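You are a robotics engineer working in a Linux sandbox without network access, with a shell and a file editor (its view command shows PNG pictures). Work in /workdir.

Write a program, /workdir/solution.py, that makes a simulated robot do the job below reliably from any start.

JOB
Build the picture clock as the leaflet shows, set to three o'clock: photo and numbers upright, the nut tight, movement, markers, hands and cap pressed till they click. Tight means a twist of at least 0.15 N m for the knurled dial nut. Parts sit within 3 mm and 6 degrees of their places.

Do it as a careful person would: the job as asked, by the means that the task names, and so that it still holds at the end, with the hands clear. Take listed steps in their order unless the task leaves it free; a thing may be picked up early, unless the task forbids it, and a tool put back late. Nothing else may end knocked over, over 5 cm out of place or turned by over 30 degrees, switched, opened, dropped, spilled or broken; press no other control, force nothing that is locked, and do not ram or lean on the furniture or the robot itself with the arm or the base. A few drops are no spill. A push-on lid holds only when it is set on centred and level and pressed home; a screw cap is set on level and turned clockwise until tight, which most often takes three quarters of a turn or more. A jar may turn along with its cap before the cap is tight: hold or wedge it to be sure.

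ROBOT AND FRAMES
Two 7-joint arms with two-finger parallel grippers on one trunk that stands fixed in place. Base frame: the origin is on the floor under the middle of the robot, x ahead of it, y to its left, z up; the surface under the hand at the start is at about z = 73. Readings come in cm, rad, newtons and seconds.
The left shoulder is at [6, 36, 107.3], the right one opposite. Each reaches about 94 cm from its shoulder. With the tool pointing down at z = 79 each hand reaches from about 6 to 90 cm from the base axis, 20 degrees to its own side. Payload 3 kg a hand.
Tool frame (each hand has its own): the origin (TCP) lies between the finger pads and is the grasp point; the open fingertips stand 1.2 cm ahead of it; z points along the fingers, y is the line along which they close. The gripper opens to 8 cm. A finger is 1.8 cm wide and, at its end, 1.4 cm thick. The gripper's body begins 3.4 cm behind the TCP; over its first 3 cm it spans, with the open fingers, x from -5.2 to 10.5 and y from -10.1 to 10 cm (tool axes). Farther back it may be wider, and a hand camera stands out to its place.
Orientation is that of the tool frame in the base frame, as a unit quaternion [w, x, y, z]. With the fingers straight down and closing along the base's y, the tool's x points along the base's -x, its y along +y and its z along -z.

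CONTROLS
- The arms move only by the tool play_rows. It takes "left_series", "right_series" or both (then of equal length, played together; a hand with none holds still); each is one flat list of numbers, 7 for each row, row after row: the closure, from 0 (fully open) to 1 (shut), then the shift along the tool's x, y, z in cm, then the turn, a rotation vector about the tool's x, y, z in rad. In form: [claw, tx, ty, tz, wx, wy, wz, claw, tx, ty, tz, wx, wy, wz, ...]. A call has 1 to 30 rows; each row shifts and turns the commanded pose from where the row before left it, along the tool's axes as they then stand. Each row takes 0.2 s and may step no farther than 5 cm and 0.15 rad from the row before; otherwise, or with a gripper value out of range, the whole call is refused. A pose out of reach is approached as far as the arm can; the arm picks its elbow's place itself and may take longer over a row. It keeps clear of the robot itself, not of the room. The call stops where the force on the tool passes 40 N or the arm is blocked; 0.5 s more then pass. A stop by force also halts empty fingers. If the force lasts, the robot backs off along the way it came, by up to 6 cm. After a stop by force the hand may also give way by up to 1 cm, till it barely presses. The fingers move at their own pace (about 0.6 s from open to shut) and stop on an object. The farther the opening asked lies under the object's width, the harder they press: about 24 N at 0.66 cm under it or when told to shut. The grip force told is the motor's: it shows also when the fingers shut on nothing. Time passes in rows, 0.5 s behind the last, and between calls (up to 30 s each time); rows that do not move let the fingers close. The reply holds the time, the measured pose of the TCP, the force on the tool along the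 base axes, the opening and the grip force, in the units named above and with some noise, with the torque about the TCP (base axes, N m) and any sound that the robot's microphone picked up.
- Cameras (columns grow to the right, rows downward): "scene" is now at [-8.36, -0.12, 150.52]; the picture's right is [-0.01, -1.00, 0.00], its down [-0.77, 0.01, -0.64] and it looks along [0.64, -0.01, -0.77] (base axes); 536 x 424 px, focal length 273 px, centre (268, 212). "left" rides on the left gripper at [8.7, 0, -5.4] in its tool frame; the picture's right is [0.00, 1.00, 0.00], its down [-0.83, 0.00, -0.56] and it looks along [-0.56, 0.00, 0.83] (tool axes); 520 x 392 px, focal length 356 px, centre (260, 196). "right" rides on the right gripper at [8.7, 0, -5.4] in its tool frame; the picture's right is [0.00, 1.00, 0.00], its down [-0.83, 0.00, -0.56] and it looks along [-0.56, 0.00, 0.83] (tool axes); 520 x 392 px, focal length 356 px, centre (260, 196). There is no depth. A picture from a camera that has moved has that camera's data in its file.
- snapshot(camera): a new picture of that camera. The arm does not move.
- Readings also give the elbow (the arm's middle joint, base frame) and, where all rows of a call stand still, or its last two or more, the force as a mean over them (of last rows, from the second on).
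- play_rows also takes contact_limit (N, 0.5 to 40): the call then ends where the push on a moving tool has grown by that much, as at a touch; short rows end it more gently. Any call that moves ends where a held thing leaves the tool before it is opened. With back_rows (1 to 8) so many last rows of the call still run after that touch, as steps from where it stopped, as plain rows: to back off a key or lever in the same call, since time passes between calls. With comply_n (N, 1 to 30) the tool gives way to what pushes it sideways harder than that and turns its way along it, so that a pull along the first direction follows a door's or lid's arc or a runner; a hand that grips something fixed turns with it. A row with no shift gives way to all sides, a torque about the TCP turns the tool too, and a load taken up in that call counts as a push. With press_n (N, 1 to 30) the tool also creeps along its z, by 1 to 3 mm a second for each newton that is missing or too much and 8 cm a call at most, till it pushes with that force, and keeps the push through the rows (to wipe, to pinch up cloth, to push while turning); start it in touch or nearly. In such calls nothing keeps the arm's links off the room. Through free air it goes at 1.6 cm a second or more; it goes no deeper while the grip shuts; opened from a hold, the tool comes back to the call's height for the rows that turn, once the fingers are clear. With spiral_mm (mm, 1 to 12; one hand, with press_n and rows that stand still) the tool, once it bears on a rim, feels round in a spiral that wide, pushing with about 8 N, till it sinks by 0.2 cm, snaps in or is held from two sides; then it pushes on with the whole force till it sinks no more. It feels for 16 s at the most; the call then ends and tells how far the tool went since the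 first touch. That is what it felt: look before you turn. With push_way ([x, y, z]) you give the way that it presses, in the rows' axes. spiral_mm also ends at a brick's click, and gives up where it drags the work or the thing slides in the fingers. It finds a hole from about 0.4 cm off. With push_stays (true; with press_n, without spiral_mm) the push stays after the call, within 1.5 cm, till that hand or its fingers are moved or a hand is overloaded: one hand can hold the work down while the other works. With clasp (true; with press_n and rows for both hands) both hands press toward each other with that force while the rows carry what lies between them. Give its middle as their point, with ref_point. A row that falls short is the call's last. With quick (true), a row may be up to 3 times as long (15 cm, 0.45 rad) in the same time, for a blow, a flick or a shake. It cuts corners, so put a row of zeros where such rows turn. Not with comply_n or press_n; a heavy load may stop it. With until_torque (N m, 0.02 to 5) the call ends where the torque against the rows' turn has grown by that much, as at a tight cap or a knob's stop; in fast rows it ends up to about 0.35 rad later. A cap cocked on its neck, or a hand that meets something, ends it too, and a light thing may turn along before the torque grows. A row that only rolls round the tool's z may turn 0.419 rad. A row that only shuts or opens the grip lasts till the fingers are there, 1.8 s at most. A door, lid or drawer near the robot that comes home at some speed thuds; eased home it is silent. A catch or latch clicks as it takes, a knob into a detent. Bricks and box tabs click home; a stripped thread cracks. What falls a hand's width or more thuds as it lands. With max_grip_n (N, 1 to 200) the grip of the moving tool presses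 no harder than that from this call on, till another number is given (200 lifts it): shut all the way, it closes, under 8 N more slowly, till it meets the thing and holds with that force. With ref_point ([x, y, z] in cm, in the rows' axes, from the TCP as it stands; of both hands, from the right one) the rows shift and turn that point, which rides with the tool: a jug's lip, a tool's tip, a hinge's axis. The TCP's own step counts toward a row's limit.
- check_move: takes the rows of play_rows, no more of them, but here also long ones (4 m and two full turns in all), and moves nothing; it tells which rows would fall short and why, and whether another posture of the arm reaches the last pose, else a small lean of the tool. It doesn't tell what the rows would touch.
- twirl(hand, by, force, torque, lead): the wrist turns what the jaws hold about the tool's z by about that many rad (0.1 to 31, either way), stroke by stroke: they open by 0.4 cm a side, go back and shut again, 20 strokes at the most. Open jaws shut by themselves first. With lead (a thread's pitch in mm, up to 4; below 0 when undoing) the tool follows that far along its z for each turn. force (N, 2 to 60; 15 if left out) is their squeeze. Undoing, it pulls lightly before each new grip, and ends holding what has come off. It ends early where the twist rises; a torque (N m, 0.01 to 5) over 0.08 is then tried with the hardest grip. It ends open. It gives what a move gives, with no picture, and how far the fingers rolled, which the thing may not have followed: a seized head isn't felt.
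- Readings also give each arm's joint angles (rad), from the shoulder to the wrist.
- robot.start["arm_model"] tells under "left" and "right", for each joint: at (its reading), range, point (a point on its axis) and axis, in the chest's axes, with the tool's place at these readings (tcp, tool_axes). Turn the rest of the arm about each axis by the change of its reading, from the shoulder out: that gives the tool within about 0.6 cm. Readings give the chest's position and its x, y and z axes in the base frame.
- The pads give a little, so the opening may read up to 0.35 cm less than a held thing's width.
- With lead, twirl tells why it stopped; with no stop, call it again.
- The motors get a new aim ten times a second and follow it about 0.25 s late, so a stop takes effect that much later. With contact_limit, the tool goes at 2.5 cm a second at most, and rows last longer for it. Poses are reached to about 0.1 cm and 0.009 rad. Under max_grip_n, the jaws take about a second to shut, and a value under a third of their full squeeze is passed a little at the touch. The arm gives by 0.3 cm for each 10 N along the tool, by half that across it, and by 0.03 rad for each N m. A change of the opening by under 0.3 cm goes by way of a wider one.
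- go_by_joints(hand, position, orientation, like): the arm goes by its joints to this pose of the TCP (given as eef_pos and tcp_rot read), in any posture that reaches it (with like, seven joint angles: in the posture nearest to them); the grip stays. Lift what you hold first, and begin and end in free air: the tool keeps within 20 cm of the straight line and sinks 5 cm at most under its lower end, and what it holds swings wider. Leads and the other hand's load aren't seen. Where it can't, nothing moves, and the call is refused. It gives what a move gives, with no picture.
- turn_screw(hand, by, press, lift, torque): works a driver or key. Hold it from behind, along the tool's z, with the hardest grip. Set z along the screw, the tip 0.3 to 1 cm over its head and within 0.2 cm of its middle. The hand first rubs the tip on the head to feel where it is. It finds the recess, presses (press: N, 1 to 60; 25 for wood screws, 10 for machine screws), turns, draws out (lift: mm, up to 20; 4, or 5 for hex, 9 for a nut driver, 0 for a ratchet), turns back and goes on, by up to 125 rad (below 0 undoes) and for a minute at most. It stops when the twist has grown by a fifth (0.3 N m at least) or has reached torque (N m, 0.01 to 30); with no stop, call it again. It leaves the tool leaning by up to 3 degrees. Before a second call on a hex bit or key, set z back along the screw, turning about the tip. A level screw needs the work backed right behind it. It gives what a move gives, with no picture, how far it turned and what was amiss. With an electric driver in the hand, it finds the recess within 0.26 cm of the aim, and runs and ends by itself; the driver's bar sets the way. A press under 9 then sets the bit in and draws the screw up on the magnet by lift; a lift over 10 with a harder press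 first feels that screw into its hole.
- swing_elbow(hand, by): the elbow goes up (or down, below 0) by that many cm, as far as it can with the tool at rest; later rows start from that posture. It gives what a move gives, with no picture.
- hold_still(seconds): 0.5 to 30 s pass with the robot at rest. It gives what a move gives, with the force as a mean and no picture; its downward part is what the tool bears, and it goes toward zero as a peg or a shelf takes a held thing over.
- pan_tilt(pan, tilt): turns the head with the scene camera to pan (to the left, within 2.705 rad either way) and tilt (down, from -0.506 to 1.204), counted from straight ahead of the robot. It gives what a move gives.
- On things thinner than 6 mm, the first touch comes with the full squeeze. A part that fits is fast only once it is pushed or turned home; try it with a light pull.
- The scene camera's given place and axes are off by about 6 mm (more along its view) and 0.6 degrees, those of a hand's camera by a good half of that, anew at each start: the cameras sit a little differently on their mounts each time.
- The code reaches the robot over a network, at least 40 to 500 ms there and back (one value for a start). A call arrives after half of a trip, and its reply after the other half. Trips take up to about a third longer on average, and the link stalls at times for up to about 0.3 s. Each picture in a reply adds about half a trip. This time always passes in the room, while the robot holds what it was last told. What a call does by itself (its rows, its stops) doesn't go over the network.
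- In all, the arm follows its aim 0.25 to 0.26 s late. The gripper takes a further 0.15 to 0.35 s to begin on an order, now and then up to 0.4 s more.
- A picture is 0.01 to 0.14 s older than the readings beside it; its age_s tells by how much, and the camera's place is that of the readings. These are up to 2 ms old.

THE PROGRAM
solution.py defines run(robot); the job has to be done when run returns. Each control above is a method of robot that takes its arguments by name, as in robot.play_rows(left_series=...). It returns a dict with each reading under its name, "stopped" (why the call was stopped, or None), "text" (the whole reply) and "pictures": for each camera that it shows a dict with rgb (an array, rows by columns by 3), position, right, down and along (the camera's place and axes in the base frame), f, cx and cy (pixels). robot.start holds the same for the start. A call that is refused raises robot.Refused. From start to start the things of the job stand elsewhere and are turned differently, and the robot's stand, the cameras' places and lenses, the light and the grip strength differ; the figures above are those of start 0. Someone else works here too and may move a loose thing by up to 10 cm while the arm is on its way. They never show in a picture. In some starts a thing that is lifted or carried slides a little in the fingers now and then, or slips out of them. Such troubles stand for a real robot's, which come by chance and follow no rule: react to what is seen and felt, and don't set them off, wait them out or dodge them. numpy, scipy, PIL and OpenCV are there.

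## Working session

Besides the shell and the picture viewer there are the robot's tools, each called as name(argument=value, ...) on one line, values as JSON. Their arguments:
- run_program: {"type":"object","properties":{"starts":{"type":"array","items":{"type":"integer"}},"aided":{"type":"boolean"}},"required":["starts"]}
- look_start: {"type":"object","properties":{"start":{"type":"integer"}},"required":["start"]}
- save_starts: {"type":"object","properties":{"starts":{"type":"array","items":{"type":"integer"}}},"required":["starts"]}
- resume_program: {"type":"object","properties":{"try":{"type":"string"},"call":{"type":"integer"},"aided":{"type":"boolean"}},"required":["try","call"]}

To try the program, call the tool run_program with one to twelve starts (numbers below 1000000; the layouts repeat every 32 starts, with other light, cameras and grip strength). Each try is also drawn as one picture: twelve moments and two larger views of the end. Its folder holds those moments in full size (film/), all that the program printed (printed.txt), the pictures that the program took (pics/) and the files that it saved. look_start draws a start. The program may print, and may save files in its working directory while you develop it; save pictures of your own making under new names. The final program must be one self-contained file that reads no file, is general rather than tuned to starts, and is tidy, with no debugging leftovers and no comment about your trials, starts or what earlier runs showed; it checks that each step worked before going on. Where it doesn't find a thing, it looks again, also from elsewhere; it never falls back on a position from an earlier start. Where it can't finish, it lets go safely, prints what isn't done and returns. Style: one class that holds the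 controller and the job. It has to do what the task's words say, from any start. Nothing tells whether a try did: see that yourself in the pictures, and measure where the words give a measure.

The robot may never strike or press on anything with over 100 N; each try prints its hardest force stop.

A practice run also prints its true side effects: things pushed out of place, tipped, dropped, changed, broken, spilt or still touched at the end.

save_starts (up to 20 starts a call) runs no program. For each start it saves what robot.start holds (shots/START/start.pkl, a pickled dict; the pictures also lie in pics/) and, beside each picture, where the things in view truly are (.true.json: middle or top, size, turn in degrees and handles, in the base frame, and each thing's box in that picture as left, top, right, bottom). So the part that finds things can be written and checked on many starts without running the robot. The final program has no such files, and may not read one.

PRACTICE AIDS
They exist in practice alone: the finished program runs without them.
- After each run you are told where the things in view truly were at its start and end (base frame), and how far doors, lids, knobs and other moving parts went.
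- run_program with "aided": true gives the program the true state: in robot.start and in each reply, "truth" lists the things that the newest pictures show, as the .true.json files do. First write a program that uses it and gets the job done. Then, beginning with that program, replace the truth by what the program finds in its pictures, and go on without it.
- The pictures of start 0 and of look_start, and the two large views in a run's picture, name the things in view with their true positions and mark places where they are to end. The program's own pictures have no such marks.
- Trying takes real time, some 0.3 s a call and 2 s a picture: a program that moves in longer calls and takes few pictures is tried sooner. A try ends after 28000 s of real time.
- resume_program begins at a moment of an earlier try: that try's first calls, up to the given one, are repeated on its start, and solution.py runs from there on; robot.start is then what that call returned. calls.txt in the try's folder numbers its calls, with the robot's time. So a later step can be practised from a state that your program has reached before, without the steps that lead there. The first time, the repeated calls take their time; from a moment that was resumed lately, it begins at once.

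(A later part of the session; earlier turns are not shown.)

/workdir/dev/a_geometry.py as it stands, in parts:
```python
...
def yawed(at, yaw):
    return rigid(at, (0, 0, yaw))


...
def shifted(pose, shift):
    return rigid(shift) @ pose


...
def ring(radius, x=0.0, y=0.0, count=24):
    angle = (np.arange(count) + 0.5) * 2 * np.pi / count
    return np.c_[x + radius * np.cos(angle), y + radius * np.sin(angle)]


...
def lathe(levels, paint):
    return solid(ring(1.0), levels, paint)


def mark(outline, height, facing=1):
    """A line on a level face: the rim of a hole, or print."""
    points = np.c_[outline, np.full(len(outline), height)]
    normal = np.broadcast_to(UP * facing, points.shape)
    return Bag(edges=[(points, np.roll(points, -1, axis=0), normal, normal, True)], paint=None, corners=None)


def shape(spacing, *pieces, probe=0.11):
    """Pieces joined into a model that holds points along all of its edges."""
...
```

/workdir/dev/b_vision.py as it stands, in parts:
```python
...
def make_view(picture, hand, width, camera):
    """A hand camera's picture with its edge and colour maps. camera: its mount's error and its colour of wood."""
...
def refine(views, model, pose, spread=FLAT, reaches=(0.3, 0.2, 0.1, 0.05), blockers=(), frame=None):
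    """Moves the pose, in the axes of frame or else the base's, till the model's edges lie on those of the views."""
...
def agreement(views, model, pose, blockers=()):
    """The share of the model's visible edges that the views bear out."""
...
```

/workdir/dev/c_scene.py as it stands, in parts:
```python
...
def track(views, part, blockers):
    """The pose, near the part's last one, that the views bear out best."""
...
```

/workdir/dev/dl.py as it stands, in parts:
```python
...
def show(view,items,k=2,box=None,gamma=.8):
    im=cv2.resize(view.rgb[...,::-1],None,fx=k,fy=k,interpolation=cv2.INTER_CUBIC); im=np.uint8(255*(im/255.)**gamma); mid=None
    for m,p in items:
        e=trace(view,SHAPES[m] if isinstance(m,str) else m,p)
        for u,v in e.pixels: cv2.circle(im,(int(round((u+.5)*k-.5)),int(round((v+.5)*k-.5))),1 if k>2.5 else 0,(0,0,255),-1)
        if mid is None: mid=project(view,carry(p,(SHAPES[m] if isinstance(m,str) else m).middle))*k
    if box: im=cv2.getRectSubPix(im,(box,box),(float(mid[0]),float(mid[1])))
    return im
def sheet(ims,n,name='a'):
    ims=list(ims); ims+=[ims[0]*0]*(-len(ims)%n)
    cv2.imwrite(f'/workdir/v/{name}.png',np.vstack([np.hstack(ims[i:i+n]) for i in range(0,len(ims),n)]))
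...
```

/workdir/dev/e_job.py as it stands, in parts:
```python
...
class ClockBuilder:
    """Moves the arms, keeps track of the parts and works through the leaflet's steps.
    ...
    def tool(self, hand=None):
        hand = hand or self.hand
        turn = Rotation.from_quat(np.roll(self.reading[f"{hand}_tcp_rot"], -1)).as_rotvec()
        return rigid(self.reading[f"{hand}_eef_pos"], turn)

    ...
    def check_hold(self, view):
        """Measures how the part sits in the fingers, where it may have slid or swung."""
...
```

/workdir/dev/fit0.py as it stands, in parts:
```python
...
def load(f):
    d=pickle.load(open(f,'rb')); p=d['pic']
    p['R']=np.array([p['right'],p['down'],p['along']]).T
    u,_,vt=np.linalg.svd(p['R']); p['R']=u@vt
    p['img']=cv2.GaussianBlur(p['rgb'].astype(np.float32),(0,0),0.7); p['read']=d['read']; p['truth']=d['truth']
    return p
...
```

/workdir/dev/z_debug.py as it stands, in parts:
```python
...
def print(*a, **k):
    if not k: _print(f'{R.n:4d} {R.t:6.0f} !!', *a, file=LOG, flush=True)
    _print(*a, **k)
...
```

```bash
cd /workdir; cat runs/018_start32/log.txt | cut -c1-260; echo; grep -v '^ *[0-9]* *[0-9]*     [a-z]*[0-9]*\[' runs/018_start34/log.txt | cut -c1-260
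```

```text
   0      0 SURVEY
  49     66   case [66.63 -3.54 73.00 h97.4 l0.0] rack [61.02 22.46 73.00 h-89.9 l0.0] cpu 40
  49     66     photo0[79.20 -43.11 73.00 h26.8 l0.0] m0.74
  49     66     movement[72.94 -23.52 73.00 h45.3 l0.0] m0.51
  49     66     tile9[71.36 23.78 73.00 h-58.0 l0.0] m0.64
  49     66     tile6[49.79 7.97 73.00 h-3.6 l0.0] m0.52
  49     66     tile3[47.78 17.66 73.00 h157.0 l0.0] m0.59
  49     66     tile12[76.40 20.66 73.00 h66.5 l0.0] m0.64
  49     66     hour[64.18 -25.94 73.00 h-111.0 l0.0] m0.62
  49     66     minute[42.48 -27.65 73.00 h134.9 l0.0] m0.61
  49     66     nut[52.10 -32.96 73.00 h5.2 l0.0] m0.50
  49     66     stud[75.31 11.09 73.00 h-2.4 l0.0] m0.53
  49     66     stud[82.30 22.91 73.00 h1.1 l0.0] m0.59
  49     66     stud[71.60 10.42 73.00 h-2.7 l0.0] m0.56
  49     66     stud[46.70 33.12 73.00 h1.4 l0.0] m0.56
  49     66     cap[58.43 -35.92 73.00 h0.6 l0.0] m0.48
  49     66     stud[80.15 33.59 73.00 h1.6 l0.0] m0.56
  49     66     stud[42.77 19.49 73.00 h2.1 l0.0] m0.51
  49     66     stud[45.33 3.16 73.00 h2.7 l0.0] m0.41
  49     66     stud[36.20 15.74 73.00 h2.0 l0.0] m0.53
  49     66 STEP movement real 75 cpu 41
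  50     66   choose movement[72.94 -23.52 73.00 h45.3 l0.0] m0.51 right final cost 0.0 open 2.4 [72.94 -23.52 76.20 y0 p-0] -> [66.63 -3.54 76.70 y52 p-0]
  53    104     play_rows {'contact_limit': 5} pos [72.98, -23.54, 78.9] F [-0.2, -0.7, 0.0] w 2.38 
  54    104   inspect True movement[73.00 -23.52 73.00 h45.5 l0.0] m0.63 d[ 0.05 -0.    0.  ] r[0.   0.   0.27] TRUE clock movement [73.4, -24.0, 76.1] y45.0 t0
  57    109     play_rows {'contact_limit': 4} pos [73.0, -23.53, 76.15] F [0.3, 0.5, 0.2] w 2.38 
  60    114   picked w 1.14
  62    117   hold d[ 0.09 -0.06 -0.08] r[0.43 0.32 0.15] agr 0.59->0.85 mid [67.44 -3.46 83.85] [66.76 -3.58 80.70 h96.9 l0.8] TRUE clock movement [67.3, -3.5, 83.8] y97.0 t0
  62    117   case [66.68 -3.52 73.00 h97.4 l0.0] d[0.05 0.02 0.  ] r[ 0 agr 0.63
  65    120   hold d[ 0.06  0.   -0.06] r[0.02 0.39 0.05] agr 0.82->0.85 mid [67.42 -3.46 80.48] [66.73 -3.58 77.33 h97.3 l0.6] TRUE clock movement [67.3, -3.5, 80.4] y97.0 t0
  65    120   case [66.69 -3.52 73.00 h97.4 l0.0] d[ 0.01 -0.01  0.  ] r agr 0.70
  69    127     play_rows {'contact_limit': 3} pos [66.71, -3.41, 78.07] F [0.6, 0.0, -1.1] w 1.14 stopped in row 11 (right hand): the force on the tool changed by as much as was asked; the commanded pose now 
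  70    130     play_rows {'press_n': 20, 'spiral_mm': 3} pos [66.7, -3.41, 76.71] F [0.5, 1.0, -0.4] w 1.14 stopped in row 3 (right hand): it sank and bears again, or is held from two sides; the commanded pose is now t heard: snap
  70    130   home True [-0.00 0.03 0.64 h-0.1 l0.5] seat [0.00 0.00 0.50 h0.0 l0.0]
  73    134   case [66.69 -3.51 73.00 h97.4 l0.0] d[-0.01  0.01  0.  ] r agr 0.67
  73    134   verify d[-0.   -0.01  0.04] r[-0.07 -0.    0.18] 0.73 TRUE clock movement [67.3, -3.4, 76.7] y97.0 t0
  73    134 STEP photo real 111 cpu 44
  74    134   choose photo0[79.20 -43.11 73.00 h26.8 l0.0] m0.74 right final cost 0.4 open 4.6 [79.20 -43.11 74.77 y27 p-0] -> [66.69 -3.51 77.07 y97 p-0]
  77    144     play_rows {'contact_limit': 5} pos [79.26, -43.2, 77.33] F [0.0, -0.7, 0.1] w 4.52 
  78    144   inspect True photo0[79.26 -43.15 73.00 h26.9 l0.0] m0.89 d[ 0.06 -0.03  0.  ] r[0.   0.   0.06] TRUE lake photo dial [79.2, -43.1, 73.7] y27.0 t0
  82    151     play_rows {'contact_limit': 4} pos [79.34, -43.04, 74.82] F [-0.6, -0.8, 1.3] w 4.52 
  85    156   picked w 3.31
  87    162   hold d[ 0.05 -0.03 -0.07] r[ 0.12 -0.24  0.13] agr 0.40->0.82 mid [66.61 -3.74 84.67] [66.61 -3.73 83.97 h97.3 l0.3] TRUE lake photo dial [66.5, -3.7, 84.7] y97.0 t0
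  87    162   case [66.67 -3.52 73.00 h97.4 l0.0] d[-0.01 -0.    0.  ] r agr 0.31
  91    166   hold d[0.   0.01 0.02] r[0.2  0.32 0.1 ] agr 0.75->0.74 mid [66.73 -3.49 81.2 ] [66.74 -3.50 80.50 h97.2 l0.5] TRUE lake photo dial [66.7, -3.5, 81.2] y97.0 t0
  91    166   case [66.70 -3.49 73.00 h97.4 l0.0] d[0.02 0.02 0.  ] r[ 0 agr 0.50
  93    173     play_rows {'contact_limit': 3} pos [66.62, -3.49, 77.15] F [1.0, -0.6, -0.2] w 3.31 stopped in row 23 (right hand): the force on the tool changed by as much as was asked; the commanded pose now 
  94    191     play_rows {'press_n': 10, 'spiral_mm': 3} pos [66.87, -3.17, 77.04] F [-5.5, 2.5, 8.1] w 3.31 
  94    191   home True [0.27 -0.23 2.28 h1.0 l0.2] seat [0.00 0.00 2.30 h0.0 l0.0]
  97    195   case [66.93 -3.24 73.00 h98.3 l0.0] d[0.24 0.25 0.  ] r[0. agr 0.68
  97    195   verify d[-0.01 -0.01 -0.05] r[ 0.85  0.21 -0.06] 0.69 TRUE lake photo dial [66.8, -3.3, 76.0] y98.0 t0
  97    195 STEP nut real 161 cpu 48
  98    195   choose nut[52.10 -32.96 73.00 h5.2 l0.0] m0.50 right final cost 0.1 open 3.8 [52.10 -32.96 74.40 y20 p-0] -> [66.93 -3.24 78.10 y23 p-0]
 101    206     play_rows {'contact_limit': 5} pos [52.05, -32.92, 77.06] F [0.1, 0.0, -0.3] w 3.76 
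 102    206   inspect False nut[52.16 -32.98 73.00 h28.6 l0.0] m0.52 d[ 0.06 -0.02  0.  ] r[ 0.    0.   23.37] TRUE knurled dial nut [52.1, -32.9, 73.4] y45.0 t0
 103    209 STEP nut real 171 cpu 51
 104    209   choose nut[52.16 -32.98 73.00 h28.6 l0.0] m0.52 right final cost 0.1 open 3.8 [52.16 -32.98 74.40 y29 p-0] -> [66.93 -3.24 78.10 y98 p-0]
 107    216     play_rows {'contact_limit': 5} pos [52.11, -33.05, 77.05] F [-0.2, 0.4, 0.1] w 3.76 
 108    216   inspect False nut[52.13 -33.00 73.00 h46.9 l0.0] m0.52 d[-0.03 -0.03  0.  ] r[ 0.    0.   18.32] TRUE knurled dial nut [52.1, -32.9, 73.4] y45.0 t0
 109    220 STEP nut real 180 cpu 55
 110    220   choose nut[52.13 -33.00 73.00 h46.9 l0.0] m0.52 right final cost 0.1 open 3.8 [52.13 -33.00 74.40 y62 p-0] -> [66.93 -3.24 78.10 y23 p-0]
 113    228     play_rows {'contact_limit': 5} pos [52.18, -33.0, 76.96] F [0.4, -0.1, 0.6] w 3.76 
 114    228   inspect True nut[52.14 -33.07 73.00 h45.5 l0.0] m0.57 d[ 0.01 -0.07  0.  ] r[ 0.    0.   -1.39] TRUE knurled dial nut [52.1, -32.9, 73.4] y45.0 t0
 118    235     play_rows {'contact_limit': 4} pos [52.17, -33.11, 74.36] F [0.2, -0.5, 0.2] w 3.76 
 123    241   picked w 2.46
 125    245   hold d[-0.21 -0.05  0.05] r[-0.07  1.65  0.2 ] agr 0.35->0.85 mid [67.17 -3.26 84.17] [67.16 -3.26 83.79 h8.3 l1.1] TRUE knurled dial nut [67.0, -3.3, 84.3] y8.0 t0
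 125    245   case [66.89 -3.24 73.00 h98.3 l0.0] d[-0.04  0.01  0.  ] r agr 0.64
 129    250   hold d[-0. -0.  0.] r[ 0.17 -0.05 -0.07] agr 0.76->0.77 mid [66.92 -3.25 80.83] [66.92 -3.25 80.45 h8.6 l0.6] TRUE knurled dial nut [66.8, -3.3, 80.9] y8.0 t2
 129    250   case [66.87 -3.23 73.00 h98.3 l0.0] d[-0.02  0.01  0.  ] r agr 0.67
 131    255     play_rows {'contact_limit': 3} pos [66.66, -3.28, 78.67] F [-0.4, -0.4, -0.3] w 2.46 stopped in row 15 (right hand): the force on the tool changed by as much as was asked; the commanded pose now 
 131    255   home True [0.00 -0.03 4.26 h-90.2 l0.1] seat [0.00 0.00 3.70 h0.0 l0.0]
 136    316     twirl {'hand': 'right', 'by': 12.6, 'force': 25, 'torque': 0.25, 'lead': 1} pos [66.91, -3.3, 78.17] F [0.3, 0.5, -0.2] w 3.91 
 136    316       ['fingers rolled: 12.601']
 139    373     twirl {'hand': 'right', 'by': 12.6, 'force': 25, 'torque': 0.25, 'lead': 1} pos [66.88, -3.32, 78.29] F [0.1, -0.1, 0.4] w 3.87 
 139    373       ['fingers rolled: 12.601']
 142    429     twirl {'hand': 'right', 'by': 12.6, 'force': 25, 'torque': 0.25, 'lead': 1} pos [66.88, -3.31, 78.21] F [-0.8, -0.2, 0.7] w 3.86 
 142    429       ['fingers rolled: 12.601']
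 145    504     twirl {'hand': 'right', 'by': 12.6, 'force': 25, 'torque': 0.25, 'lead': 1} pos [66.78, -3.22, 78.73] F [0.3, 0.3, 0.0] w 1.06 the grip shut on nothing
 145    504       ['fingers rolled: 7.383']
 149    577     twirl {'hand': 'right', 'by': 12.6, 'force': 25, 'torque': 0.25, 'lead': 1} pos [66.57, -3.38, 78.74] F [0.3, -0.9, 0.3] w 1.87 
 149    577       ['fingers rolled: 12.601']
 153    640     twirl {'hand': 'right', 'by': 12.6, 'force': 25, 'torque': 0.25, 'lead': 1} pos [66.47, -3.59, 78.71] F [0.0, 0.6, -0.6] w 1.88 
 153    640       ['fingers rolled: 12.392']
 157    649     twirl {'hand': 'right', 'by': 12.6, 'force': 25, 'torque': 0.25, 'lead': 1} pos [66.71, -3.19, 78.73] F [0.7, -0.9, 0.3] w 1.61 the force on the tool passed its limit at 40 N (the readings are from after the stop); the commanded pose is n
 157    649       ['fingers rolled: 0.0']
 161    724     twirl {'hand': 'right', 'by': 12.6, 'force': 25, 'torque': 0.25, 'lead': 1} pos [66.44, -3.54, 78.72] F [1.2, 0.2, -0.8] w 1.85 
 161    724       ['fingers rolled: 12.601']
 161    724 !! Setback: the nut would not tighten
 161    724 FREE
 161    724 Traceback (most recent call last):
  File "solution.py", line 1563, in run
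    B.build()
    ~~~~~~~^^
  File "solution.py", line 1463, in build
    self.persist(lambda: self.attempt(step), lambda: len(self.fitted) > count, 14)
    ~~~~~~~~~~~~^^^^^^^^^^^^^^^^^^^^^^^^^^^^^^^^^^^^^^^^^^^^^^^^^^^^^^^^^^^^^^^^^^
  File "solution.py", line 1449, in persist
    self.free_hand()
    ~~~~~~~~~~~~~~^^
  File "solution.py", line 1547, in free_hand
    def free_hand(s): s.stage = 'free'; log('FREE'); return super().free_hand()
                                                            ~~~~~~~~~~~~~~~~~^^
  File "solution.py", line 1435, in free_hand
    self.rise(max(1.0, TABLE + 11 - self.tool()[2, 3]))
    ~~~~~~~~~^^^^^^^^^^^^^^^^^^^^^^^^^^^^^^^^^^^^^^^^^^
  File "solution.py", line 1054, in rise
    self.move([raised(self.tool(), min(by, 1.5)), raised(self.tool(), by)][by <= 1.5:], 1.5)
              ~~~~~~~~~~~~~~~~~~~~~~~~~~~~~~~~~~~~~~~~~~~~~~~~~~~~~~~~~~~~^^^^^^^^^^^^
TypeError: slice indices must be integers or None or have an __index__ method

 161    724 END real 505 cpu 59

   0      0 SURVEY
  49     50   case [67.95 -3.03 73.00 h-89.9 l0.0] rack [65.95 22.48 73.00 h-89.9 l0.0] cpu 43
  49     50 STEP movement real 72 cpu 43
  50     50   choose movement[88.16 -39.90 73.00 h3.7 l0.0] m0.57 right final cost 1.5 open 2.4 [87.96 -39.86 76.44 y169 p20] -> [68.00 -2.83 76.94 y75 p20]
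  53     89     play_rows {'contact_limit': 5} pos [88.08, -39.79, 78.93] F [0.4, -0.2, 0.7] w 2.45 
  54     89   inspect True movement[88.11 -39.90 73.00 h3.3 l0.0] m0.80 d[-0.05 -0.    0.  ] r[ 0.    0.   -0.39] TRUE clock movement [88.1, -40.5, 76.1] y3.0 t0
  57     94     play_rows {'contact_limit': 4} pos [87.91, -39.81, 76.35] F [-0.6, 0.2, 0.3] w 2.45 
  62    100   picked w 1.16
  64    105   hold d[-0.06  0.03 -0.03] r[-0.23 -0.23  0.24] agr 0.53->0.86 mid [67.12 -2.97 83.82] [67.79 -2.96 80.66 h-89.9 l0.5] TRUE clock movement [67.1, -2.9, 83.8] y-90.0 t0
  64    105   case [67.96 -3.10 73.00 h-90.0 l0.0] d[ 0.01 -0.07  0.  ] r agr 0.78
  67    108   hold d[ 0.01 -0.   -0.01] r[-0.03  0.14 -0.01] agr 0.84->0.85 mid [67.27 -3.16 80.47] [67.96 -3.16 77.32 h-90.0 l0.1] TRUE clock movement [67.3, -3.1, 80.5] y-90.0 t0
  67    108   case [67.95 -3.10 73.00 h-90.0 l0.0] d[-0.01  0.    0.  ] r agr 0.93
  70    113     play_rows {'contact_limit': 3} pos [67.99, -2.86, 78.28] F [1.1, 0.5, -1.4] w 1.16 stopped in row 12 (right hand): the force on the tool changed by as much as was asked; the commanded pose now 
  71    116     play_rows {'press_n': 20, 'spiral_mm': 3} pos [68.0, -2.89, 76.88] F [-0.8, 0.6, 1.4] w 1.16 stopped in row 3 (right hand): it sank and bears again, or is held from two sides; the commanded pose is now t heard: snap
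  71    116   home True [-0.06 -0.01 0.51 h0.0 l0.2] seat [0.00 0.00 0.50 h0.0 l0.0]
  74    119   case [67.94 -3.16 73.00 h-90.0 l0.0] d[-0.   -0.06  0.  ] r agr 0.88
  74    119   verify d[0.   0.01 0.05] r[-0.2   0.19 -0.1 ] 0.78 TRUE clock movement [67.3, -3.1, 76.7] y-90.0 t0
  74    119 STEP photo real 112 cpu 47
  75    119   choose photo0[53.30 -22.93 73.00 h-70.8 l0.0] m0.82 right final cost 0.4 open 4.6 [53.30 -22.93 74.77 y109 p-0] -> [67.94 -3.16 77.07 y90 p-0]
  78    128     play_rows {'contact_limit': 5} pos [53.45, -23.2, 77.29] F [-0.7, 0.1, 0.0] w 4.52 
  79    128   inspect True photo0[53.29 -23.03 73.00 h-70.8 l0.0] m0.87 d[-0.01 -0.1   0.  ] r[ 0.    0.   -0.04] TRUE lake photo dial [53.3, -22.9, 73.7] y-71.0 t0
  83    134     play_rows {'contact_limit': 4} pos [53.24, -23.02, 74.71] F [-0.3, 0.5, 0.1] w 4.52 stopped in row 10 (right hand): the force on the tool changed by as much as was asked; the commanded pose now 
  88    140   picked w 3.33
  90    144   hold d[-0.05  0.01  0.02] r[0.98 0.81 0.4 ] agr 0.29->0.76 mid [68.07 -3.23 84.39] [68.08 -3.23 83.69 h-90.3 l1.2] TRUE lake photo dial [68.1, -3.1, 84.5] y-90.0 t0
  90    144   case [67.93 -3.18 73.00 h-90.1 l0.0] d[-0.01 -0.02  0.  ] r agr 0.37
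  94    148   hold d[-0.    0.01  0.01] r[0.22 0.05 0.08] agr 0.79->0.79 mid [67.9  -3.16 81.21] [67.91 -3.15 80.51 h-90.4 l0.4] TRUE lake photo dial [67.9, -3.1, 81.3] y-90.0 t1
  94    148   case [67.93 -3.17 73.00 h-90.0 l0.0] d[-0.  0.  0.] r[0.    agr 0.52
  98    157     play_rows {'contact_limit': 3} pos [67.98, -3.16, 77.1] F [0.6, 0.7, -0.5] w 3.33 stopped in row 24 (right hand): the force on the tool changed by as much as was asked; the commanded pose now 
  99    174     play_rows {'press_n': 10, 'spiral_mm': 3} pos [68.17, -2.93, 77.08] F [-5.7, 2.8, 6.0] w 3.33 
  99    174   home True [-0.31 0.18 2.30 h0.5 l0.4] seat [0.00 0.00 2.30 h0.0 l0.0]
 102    178   case [68.07 -2.94 73.00 h-89.4 l0.0] d[0.14 0.23 0.  ] r[0. agr 0.82
 102    178   verify d[ 0.    0.02 -0.2 ] r[ 0.43 -0.93 -0.42] 0.59 TRUE lake photo dial [68.1, -2.8, 76.0] y-89.0 t0
 102    178 STEP nut real 161 cpu 51
 103    178   choose nut[78.24 -21.34 73.00 h3.8 l0.0] m0.65 right final cost 0.1 open 3.8 [78.24 -21.34 74.40 y49 p-0] -> [68.07 -2.94 78.10 y76 p-0]
 106    187     play_rows {'contact_limit': 5} pos [78.12, -21.44, 77.07] F [0.0, -0.7, -0.2] w 3.83 
 107    187   inspect True nut[78.24 -21.42 73.00 h1.3 l0.0] m0.60 d[-0.01 -0.08  0.  ] r[ 0.    0.   -2.44] TRUE knurled dial nut [78.3, -21.3, 73.4] y69.0 t0
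 111    193     play_rows {'contact_limit': 4} pos [78.23, -21.35, 74.38] F [0.4, -0.1, -0.7] w 3.83 
 116    199   picked w 2.49
 118    202   hold d[-0.01  0.01 -0.  ] r[ 0.07 -0.17 -0.  ] agr 0.56->0.55 mid [68.15 -3.2  84.3 ] [68.15 -3.20 83.92 h30.8 l0.1] TRUE knurled dial nut [68.2, -3.0, 84.3] y99.0 t0
 118    202   case [68.04 -2.93 73.00 h-89.3 l0.0] d[-0.03  0.01  0.  ] r agr 0.70
 122    206   hold d[-0.03  0.04 -0.03] r[-0.22  4.17  0.37] agr 0.56->0.75 mid [67.99 -2.9  80.95] [67.98 -2.93 80.57 h30.6 l4.5] TRUE knurled dial nut [68.1, -2.8, 81.0] y99.0 t0
 122    206   case [68.06 -2.94 73.00 h-89.4 l0.0] d[ 0.01 -0.01  0.  ] r agr 0.78
 122    206 !! Setback: the part has shifted too far in the fingers
 122    206 FREE
 122    206 Traceback (most recent call last):
  File "solution.py", line 1563, in run
    B.build()
    ~~~~~~~^^
  File "solution.py", line 1463, in build
    self.persist(lambda: self.attempt(step), lambda: len(self.fitted) > count, 14)
    ~~~~~~~~~~~~^^^^^^^^^^^^^^^^^^^^^^^^^^^^^^^^^^^^^^^^^^^^^^^^^^^^^^^^^^^^^^^^^^
  File "solution.py", line 1449, in persist
    self.free_hand()
    ~~~~~~~~~~~~~~^^
  File "solution.py", line 1547, in free_hand
    def free_hand(s): s.stage = 'free'; log('FREE'); return super().free_hand()
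                                                            ~~~~~~~~~~~~~~~~~^^
  File "solution.py", line 1435, in free_hand
    self.rise(max(1.0, TABLE + 11 - self.tool()[2, 3]))
    ~~~~~~~~~^^^^^^^^^^^^^^^^^^^^^^^^^^^^^^^^^^^^^^^^^^
  File "solution.py", line 1054, in rise
    self.move([raised(self.tool(), min(by, 1.5)), raised(self.tool(), by)][by <= 1.5:], 1.5)
              ~~~~~~~~~~~~~~~~~~~~~~~~~~~~~~~~~~~~~~~~~~~~~~~~~~~~~~~~~~~~^^^^^^^^^^^^
TypeError: slice indices must be integers or None or have an __index__ method

 122    206 END real 180 cpu 55
```

```bash
cd /workdir; cat >> dev/dl.py <<'E'
from PIL import Image
def contexts(run):
    f=open(glob.glob(f'/workdir/runs/{run}*/ctx.pkl')[0],'rb'); out=[]
    while True:
        try: out.append(pickle.load(f))
        except EOFError: return out
def view_of(run,c,off=0):
    d=glob.glob(f'/workdir/runs/{run}*')[0]; f=f"{d}/pics/{c['n']+1-off:03d}_{c['hand']}"
    pic=json.load(open(f+'.json')); pic['rgb']=np.array(Image.open(f+'.png').convert('RGB'))
    T=c['told']; assert np.abs(T[:3,3]-pic['position']).max()<.05
    pic.update(position=T[:3,3],right=T[:3,0],down=T[:3,1],along=T[:3,2])
    return make_view(pic,c['hand'],c['width'],c['state']['cameras'][c['hand']])
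def builder(c):
    b=ClockBuilder(Bag(start={})); vars(b).update(c['state']); return b
def label(im,t): cv2.putText(im,str(t),(3,14),0,.5,(0,255,0),1); return im
E
cat > dev/q13.py <<'E'
exec(open('/workdir/dev/dl.py').read())
ims=[]
for run,ns in (('018_start32',(102,114,125,129)),('018_start34',(107,118,122))):
    for c in contexts(run):
        if c['n'] in ns:
            v=view_of(run,c); b=builder(c)
            if b.held:
                b.check_hold(v); it=[(b.held.part.kind,v.tool@b.held.pose)]
            else:
                p=[p for p in b.loose if p.kind=='nut'][0]; it=[('nut',track([v],p,[]))]
            ims.append(label(show(v,it,3,420),c['n']))
sheet(ims,4)
E
python dev/q13.py
```

```text
Traceback (most recent call last):
  File "/workdir/dev/q13.py", line 6, in <module>
    v=view_of(run,c); b=builder(c)
  File "<string>", line 69, in view_of
FileNotFoundError: [Errno 2] No such file or directory: '/workdir/runs/018_start32/pics/103_right.json'
```

View /workdir/v/a.png

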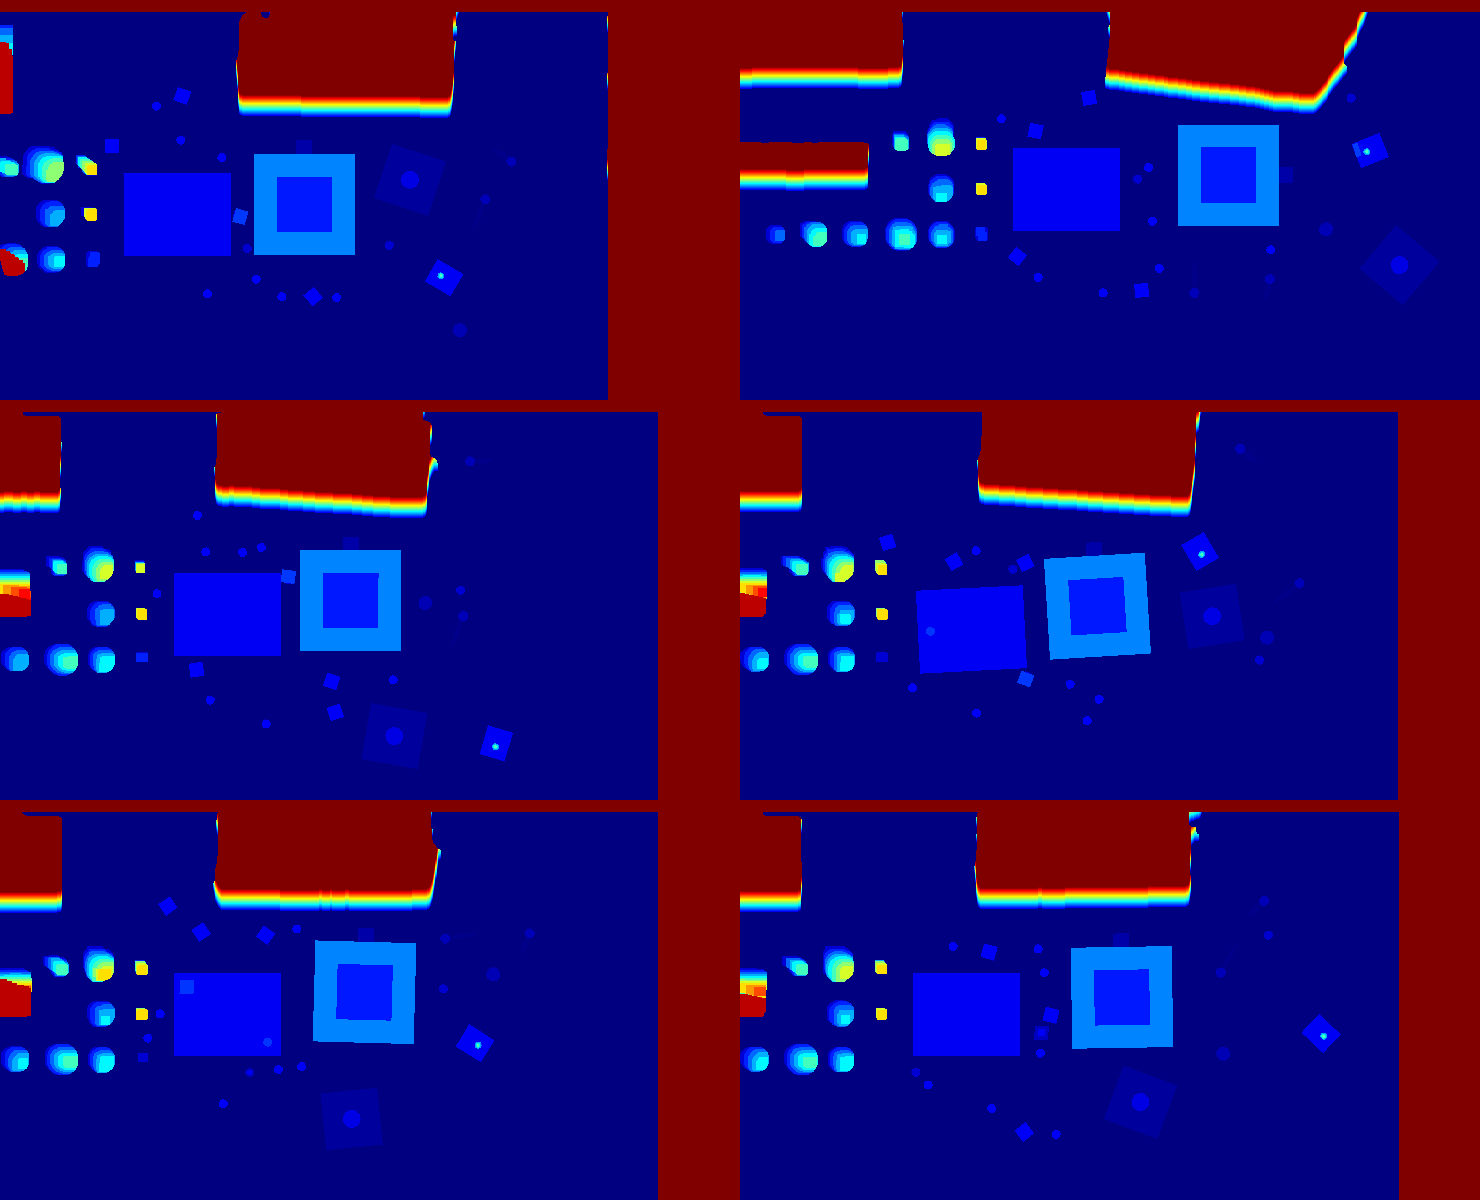

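```bash
cd /workdir; ls runs/018_start32/pics | grep png | tr '\n' ' ' | tail -c 500; echo; sed -n 45,60p runs/018_start32/calls.txt; python - <<'E'
import re
p='/workdir/dev/dl.py'; s=open(p).read()
s=s.replace('''f=f"{d}/pics/{c['n']+1-off:03d}_{c['hand']}"
    pic=json.load(open(f+'.json')); pic''','''fs=sorted(glob.glob(f"{d}/pics/*_{c['hand']}.json"),key=lambda f:int(f.split('/')[-1].split('_')[0]))
    f=min(fs,key=lambda f:100*np.abs(np.array(json.load(open(f))['position'])-c['told'][:3,3]).max()+1e-3*abs(int(f.split('/')[-1].split('_')[0])-c['n']))[:-5]
    pic=json.load(open(f+'.json')); pic''')
open(p,'w').write(s)
E
python dev/q13.py
```

```text
ng 020_left.png 021_right.png 023_left.png 024_right.png 026_left.png 027_right.png 030_left.png 031_right.png 034_left.png 035_right.png 037_left.png 038_right.png 040_left.png 042_right.png 047_right.png 052_right.png 056_right.png 060_right.png 064_right.png 067_right.png 077_right.png 080_right.png 090_right.png 094_right.png 096_right.png 107_right.png 111_right.png 119_right.png 123_right.png 125_right.png 130_right.png 132_right.png 136_right.png 139_right.png 151_right.png 155_right.png 
45 60.8 s play_rows
46 61.1 s snapshot
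47 62.1 s check_move
48 66.2 s play_rows
49 66.5 s snapshot
50 96.8 s check_move
51 100.3 s play_rows
52 100.5 s snapshot
53 103.6 s play_rows
54 103.9 s snapshot
55 105.3 s play_rows
56 106.5 s play_rows
57 109.2 s play_rows
58 110.4 s play_rows
59 111.7 s play_rows
60 113.5 s play_rows
```

View /workdir/v/a.png

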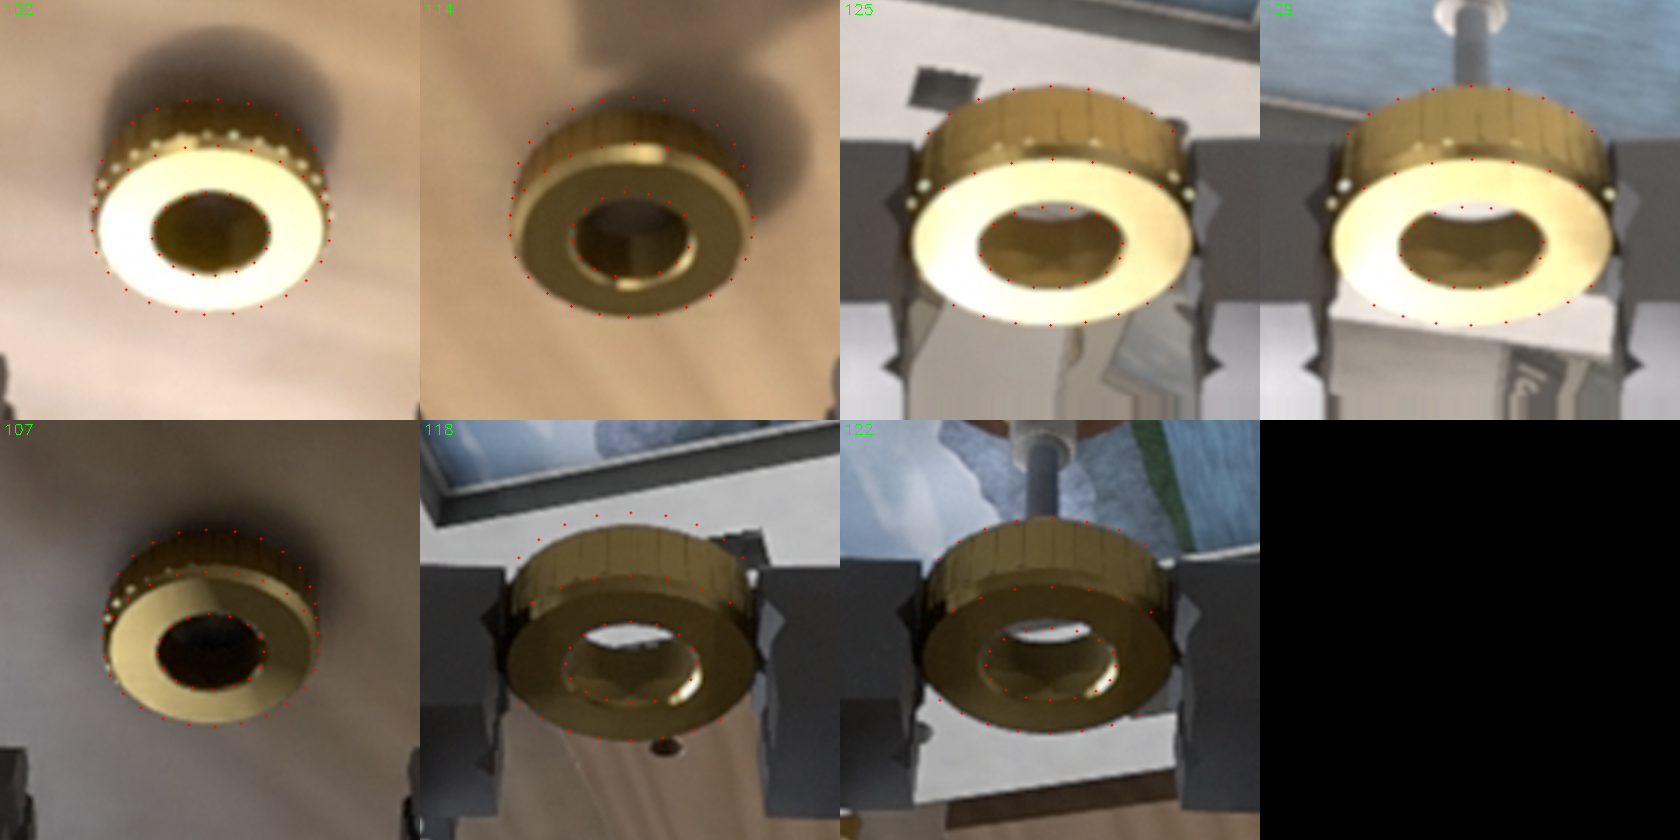

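```bash
cd /workdir; cat > dev/q14.py <<'E'
exec(open('/workdir/dev/dl.py').read())
D=[]
for run,ns in (('018_start32',(102,108,114,125,129)),('018_start34',(107,118,122))):
    for c in contexts(run):
        if c['n'] in ns:
            v=view_of(run,c); b=builder(c)
            p=v.tool@b.held.pose if b.held else [p for p in b.loose if p.kind=='nut'][0].pose
            D.append((v,yawed(p[:3,3],0)))
def mk(q):
    ro,rt,c,h,hole=q
    return shape(0.3,lathe([(rt,0),(ro,c),(ro,h-c),(rt,h)],'brass'),mark(ring(hole,count=16),h),mark(ring(hole,count=16),0,-1))
def score(q):
    m=mk(q); A=[];P=[]
    for v,p in D:
        c=[refine([v],m,shifted(p,s*v.tool[:3,0]),(.2,.2,0,0,0,0),(.15,.1,.05)) for s in (-.15,0,.15)]
        a=[agreement([v],m,x) for x in c]; A.append(max(a)); P.append(c[int(np.argmax(a))])
    return np.mean(A),A,P
q=np.array([1.3,1.2,.1,.8,.65]); best=score(q)[0]
for it in range(3):
  for k in range(5):
    for d in (.02,-.02):
        r=q.copy(); r[k]+=d; s=score(r)[0]
        if s>best: best,q=s,r
  print(q,best)
_,A,P=score(q); print(np.round(A,2)); [print(p[:3,3]) for p in P]
sheet([show(v,[(mk(q),p)],3,420) for (v,_),p in zip(D,P)],4)
E
python dev/q14.py
```

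```text
[1.3  1.2  0.12 0.8  0.63] 0.7578752055290965
[1.3  1.2  0.12 0.8  0.63] 0.7578752055290965
[1.3  1.2  0.12 0.8  0.63] 0.7578752055290965
[0.81 0.84 0.78 0.79 0.57 0.8  0.76 0.72]
[ 52.12  -33.001  73.   ]
[ 52.119 -33.022  73.   ]
[ 52.166 -33.036  73.   ]
[67.04  -3.326 83.846]
[66.804 -3.289 80.451]
[ 78.246 -21.404  73.   ]
[68.175 -3.141 83.915]
[68.029 -2.916 80.541]
```

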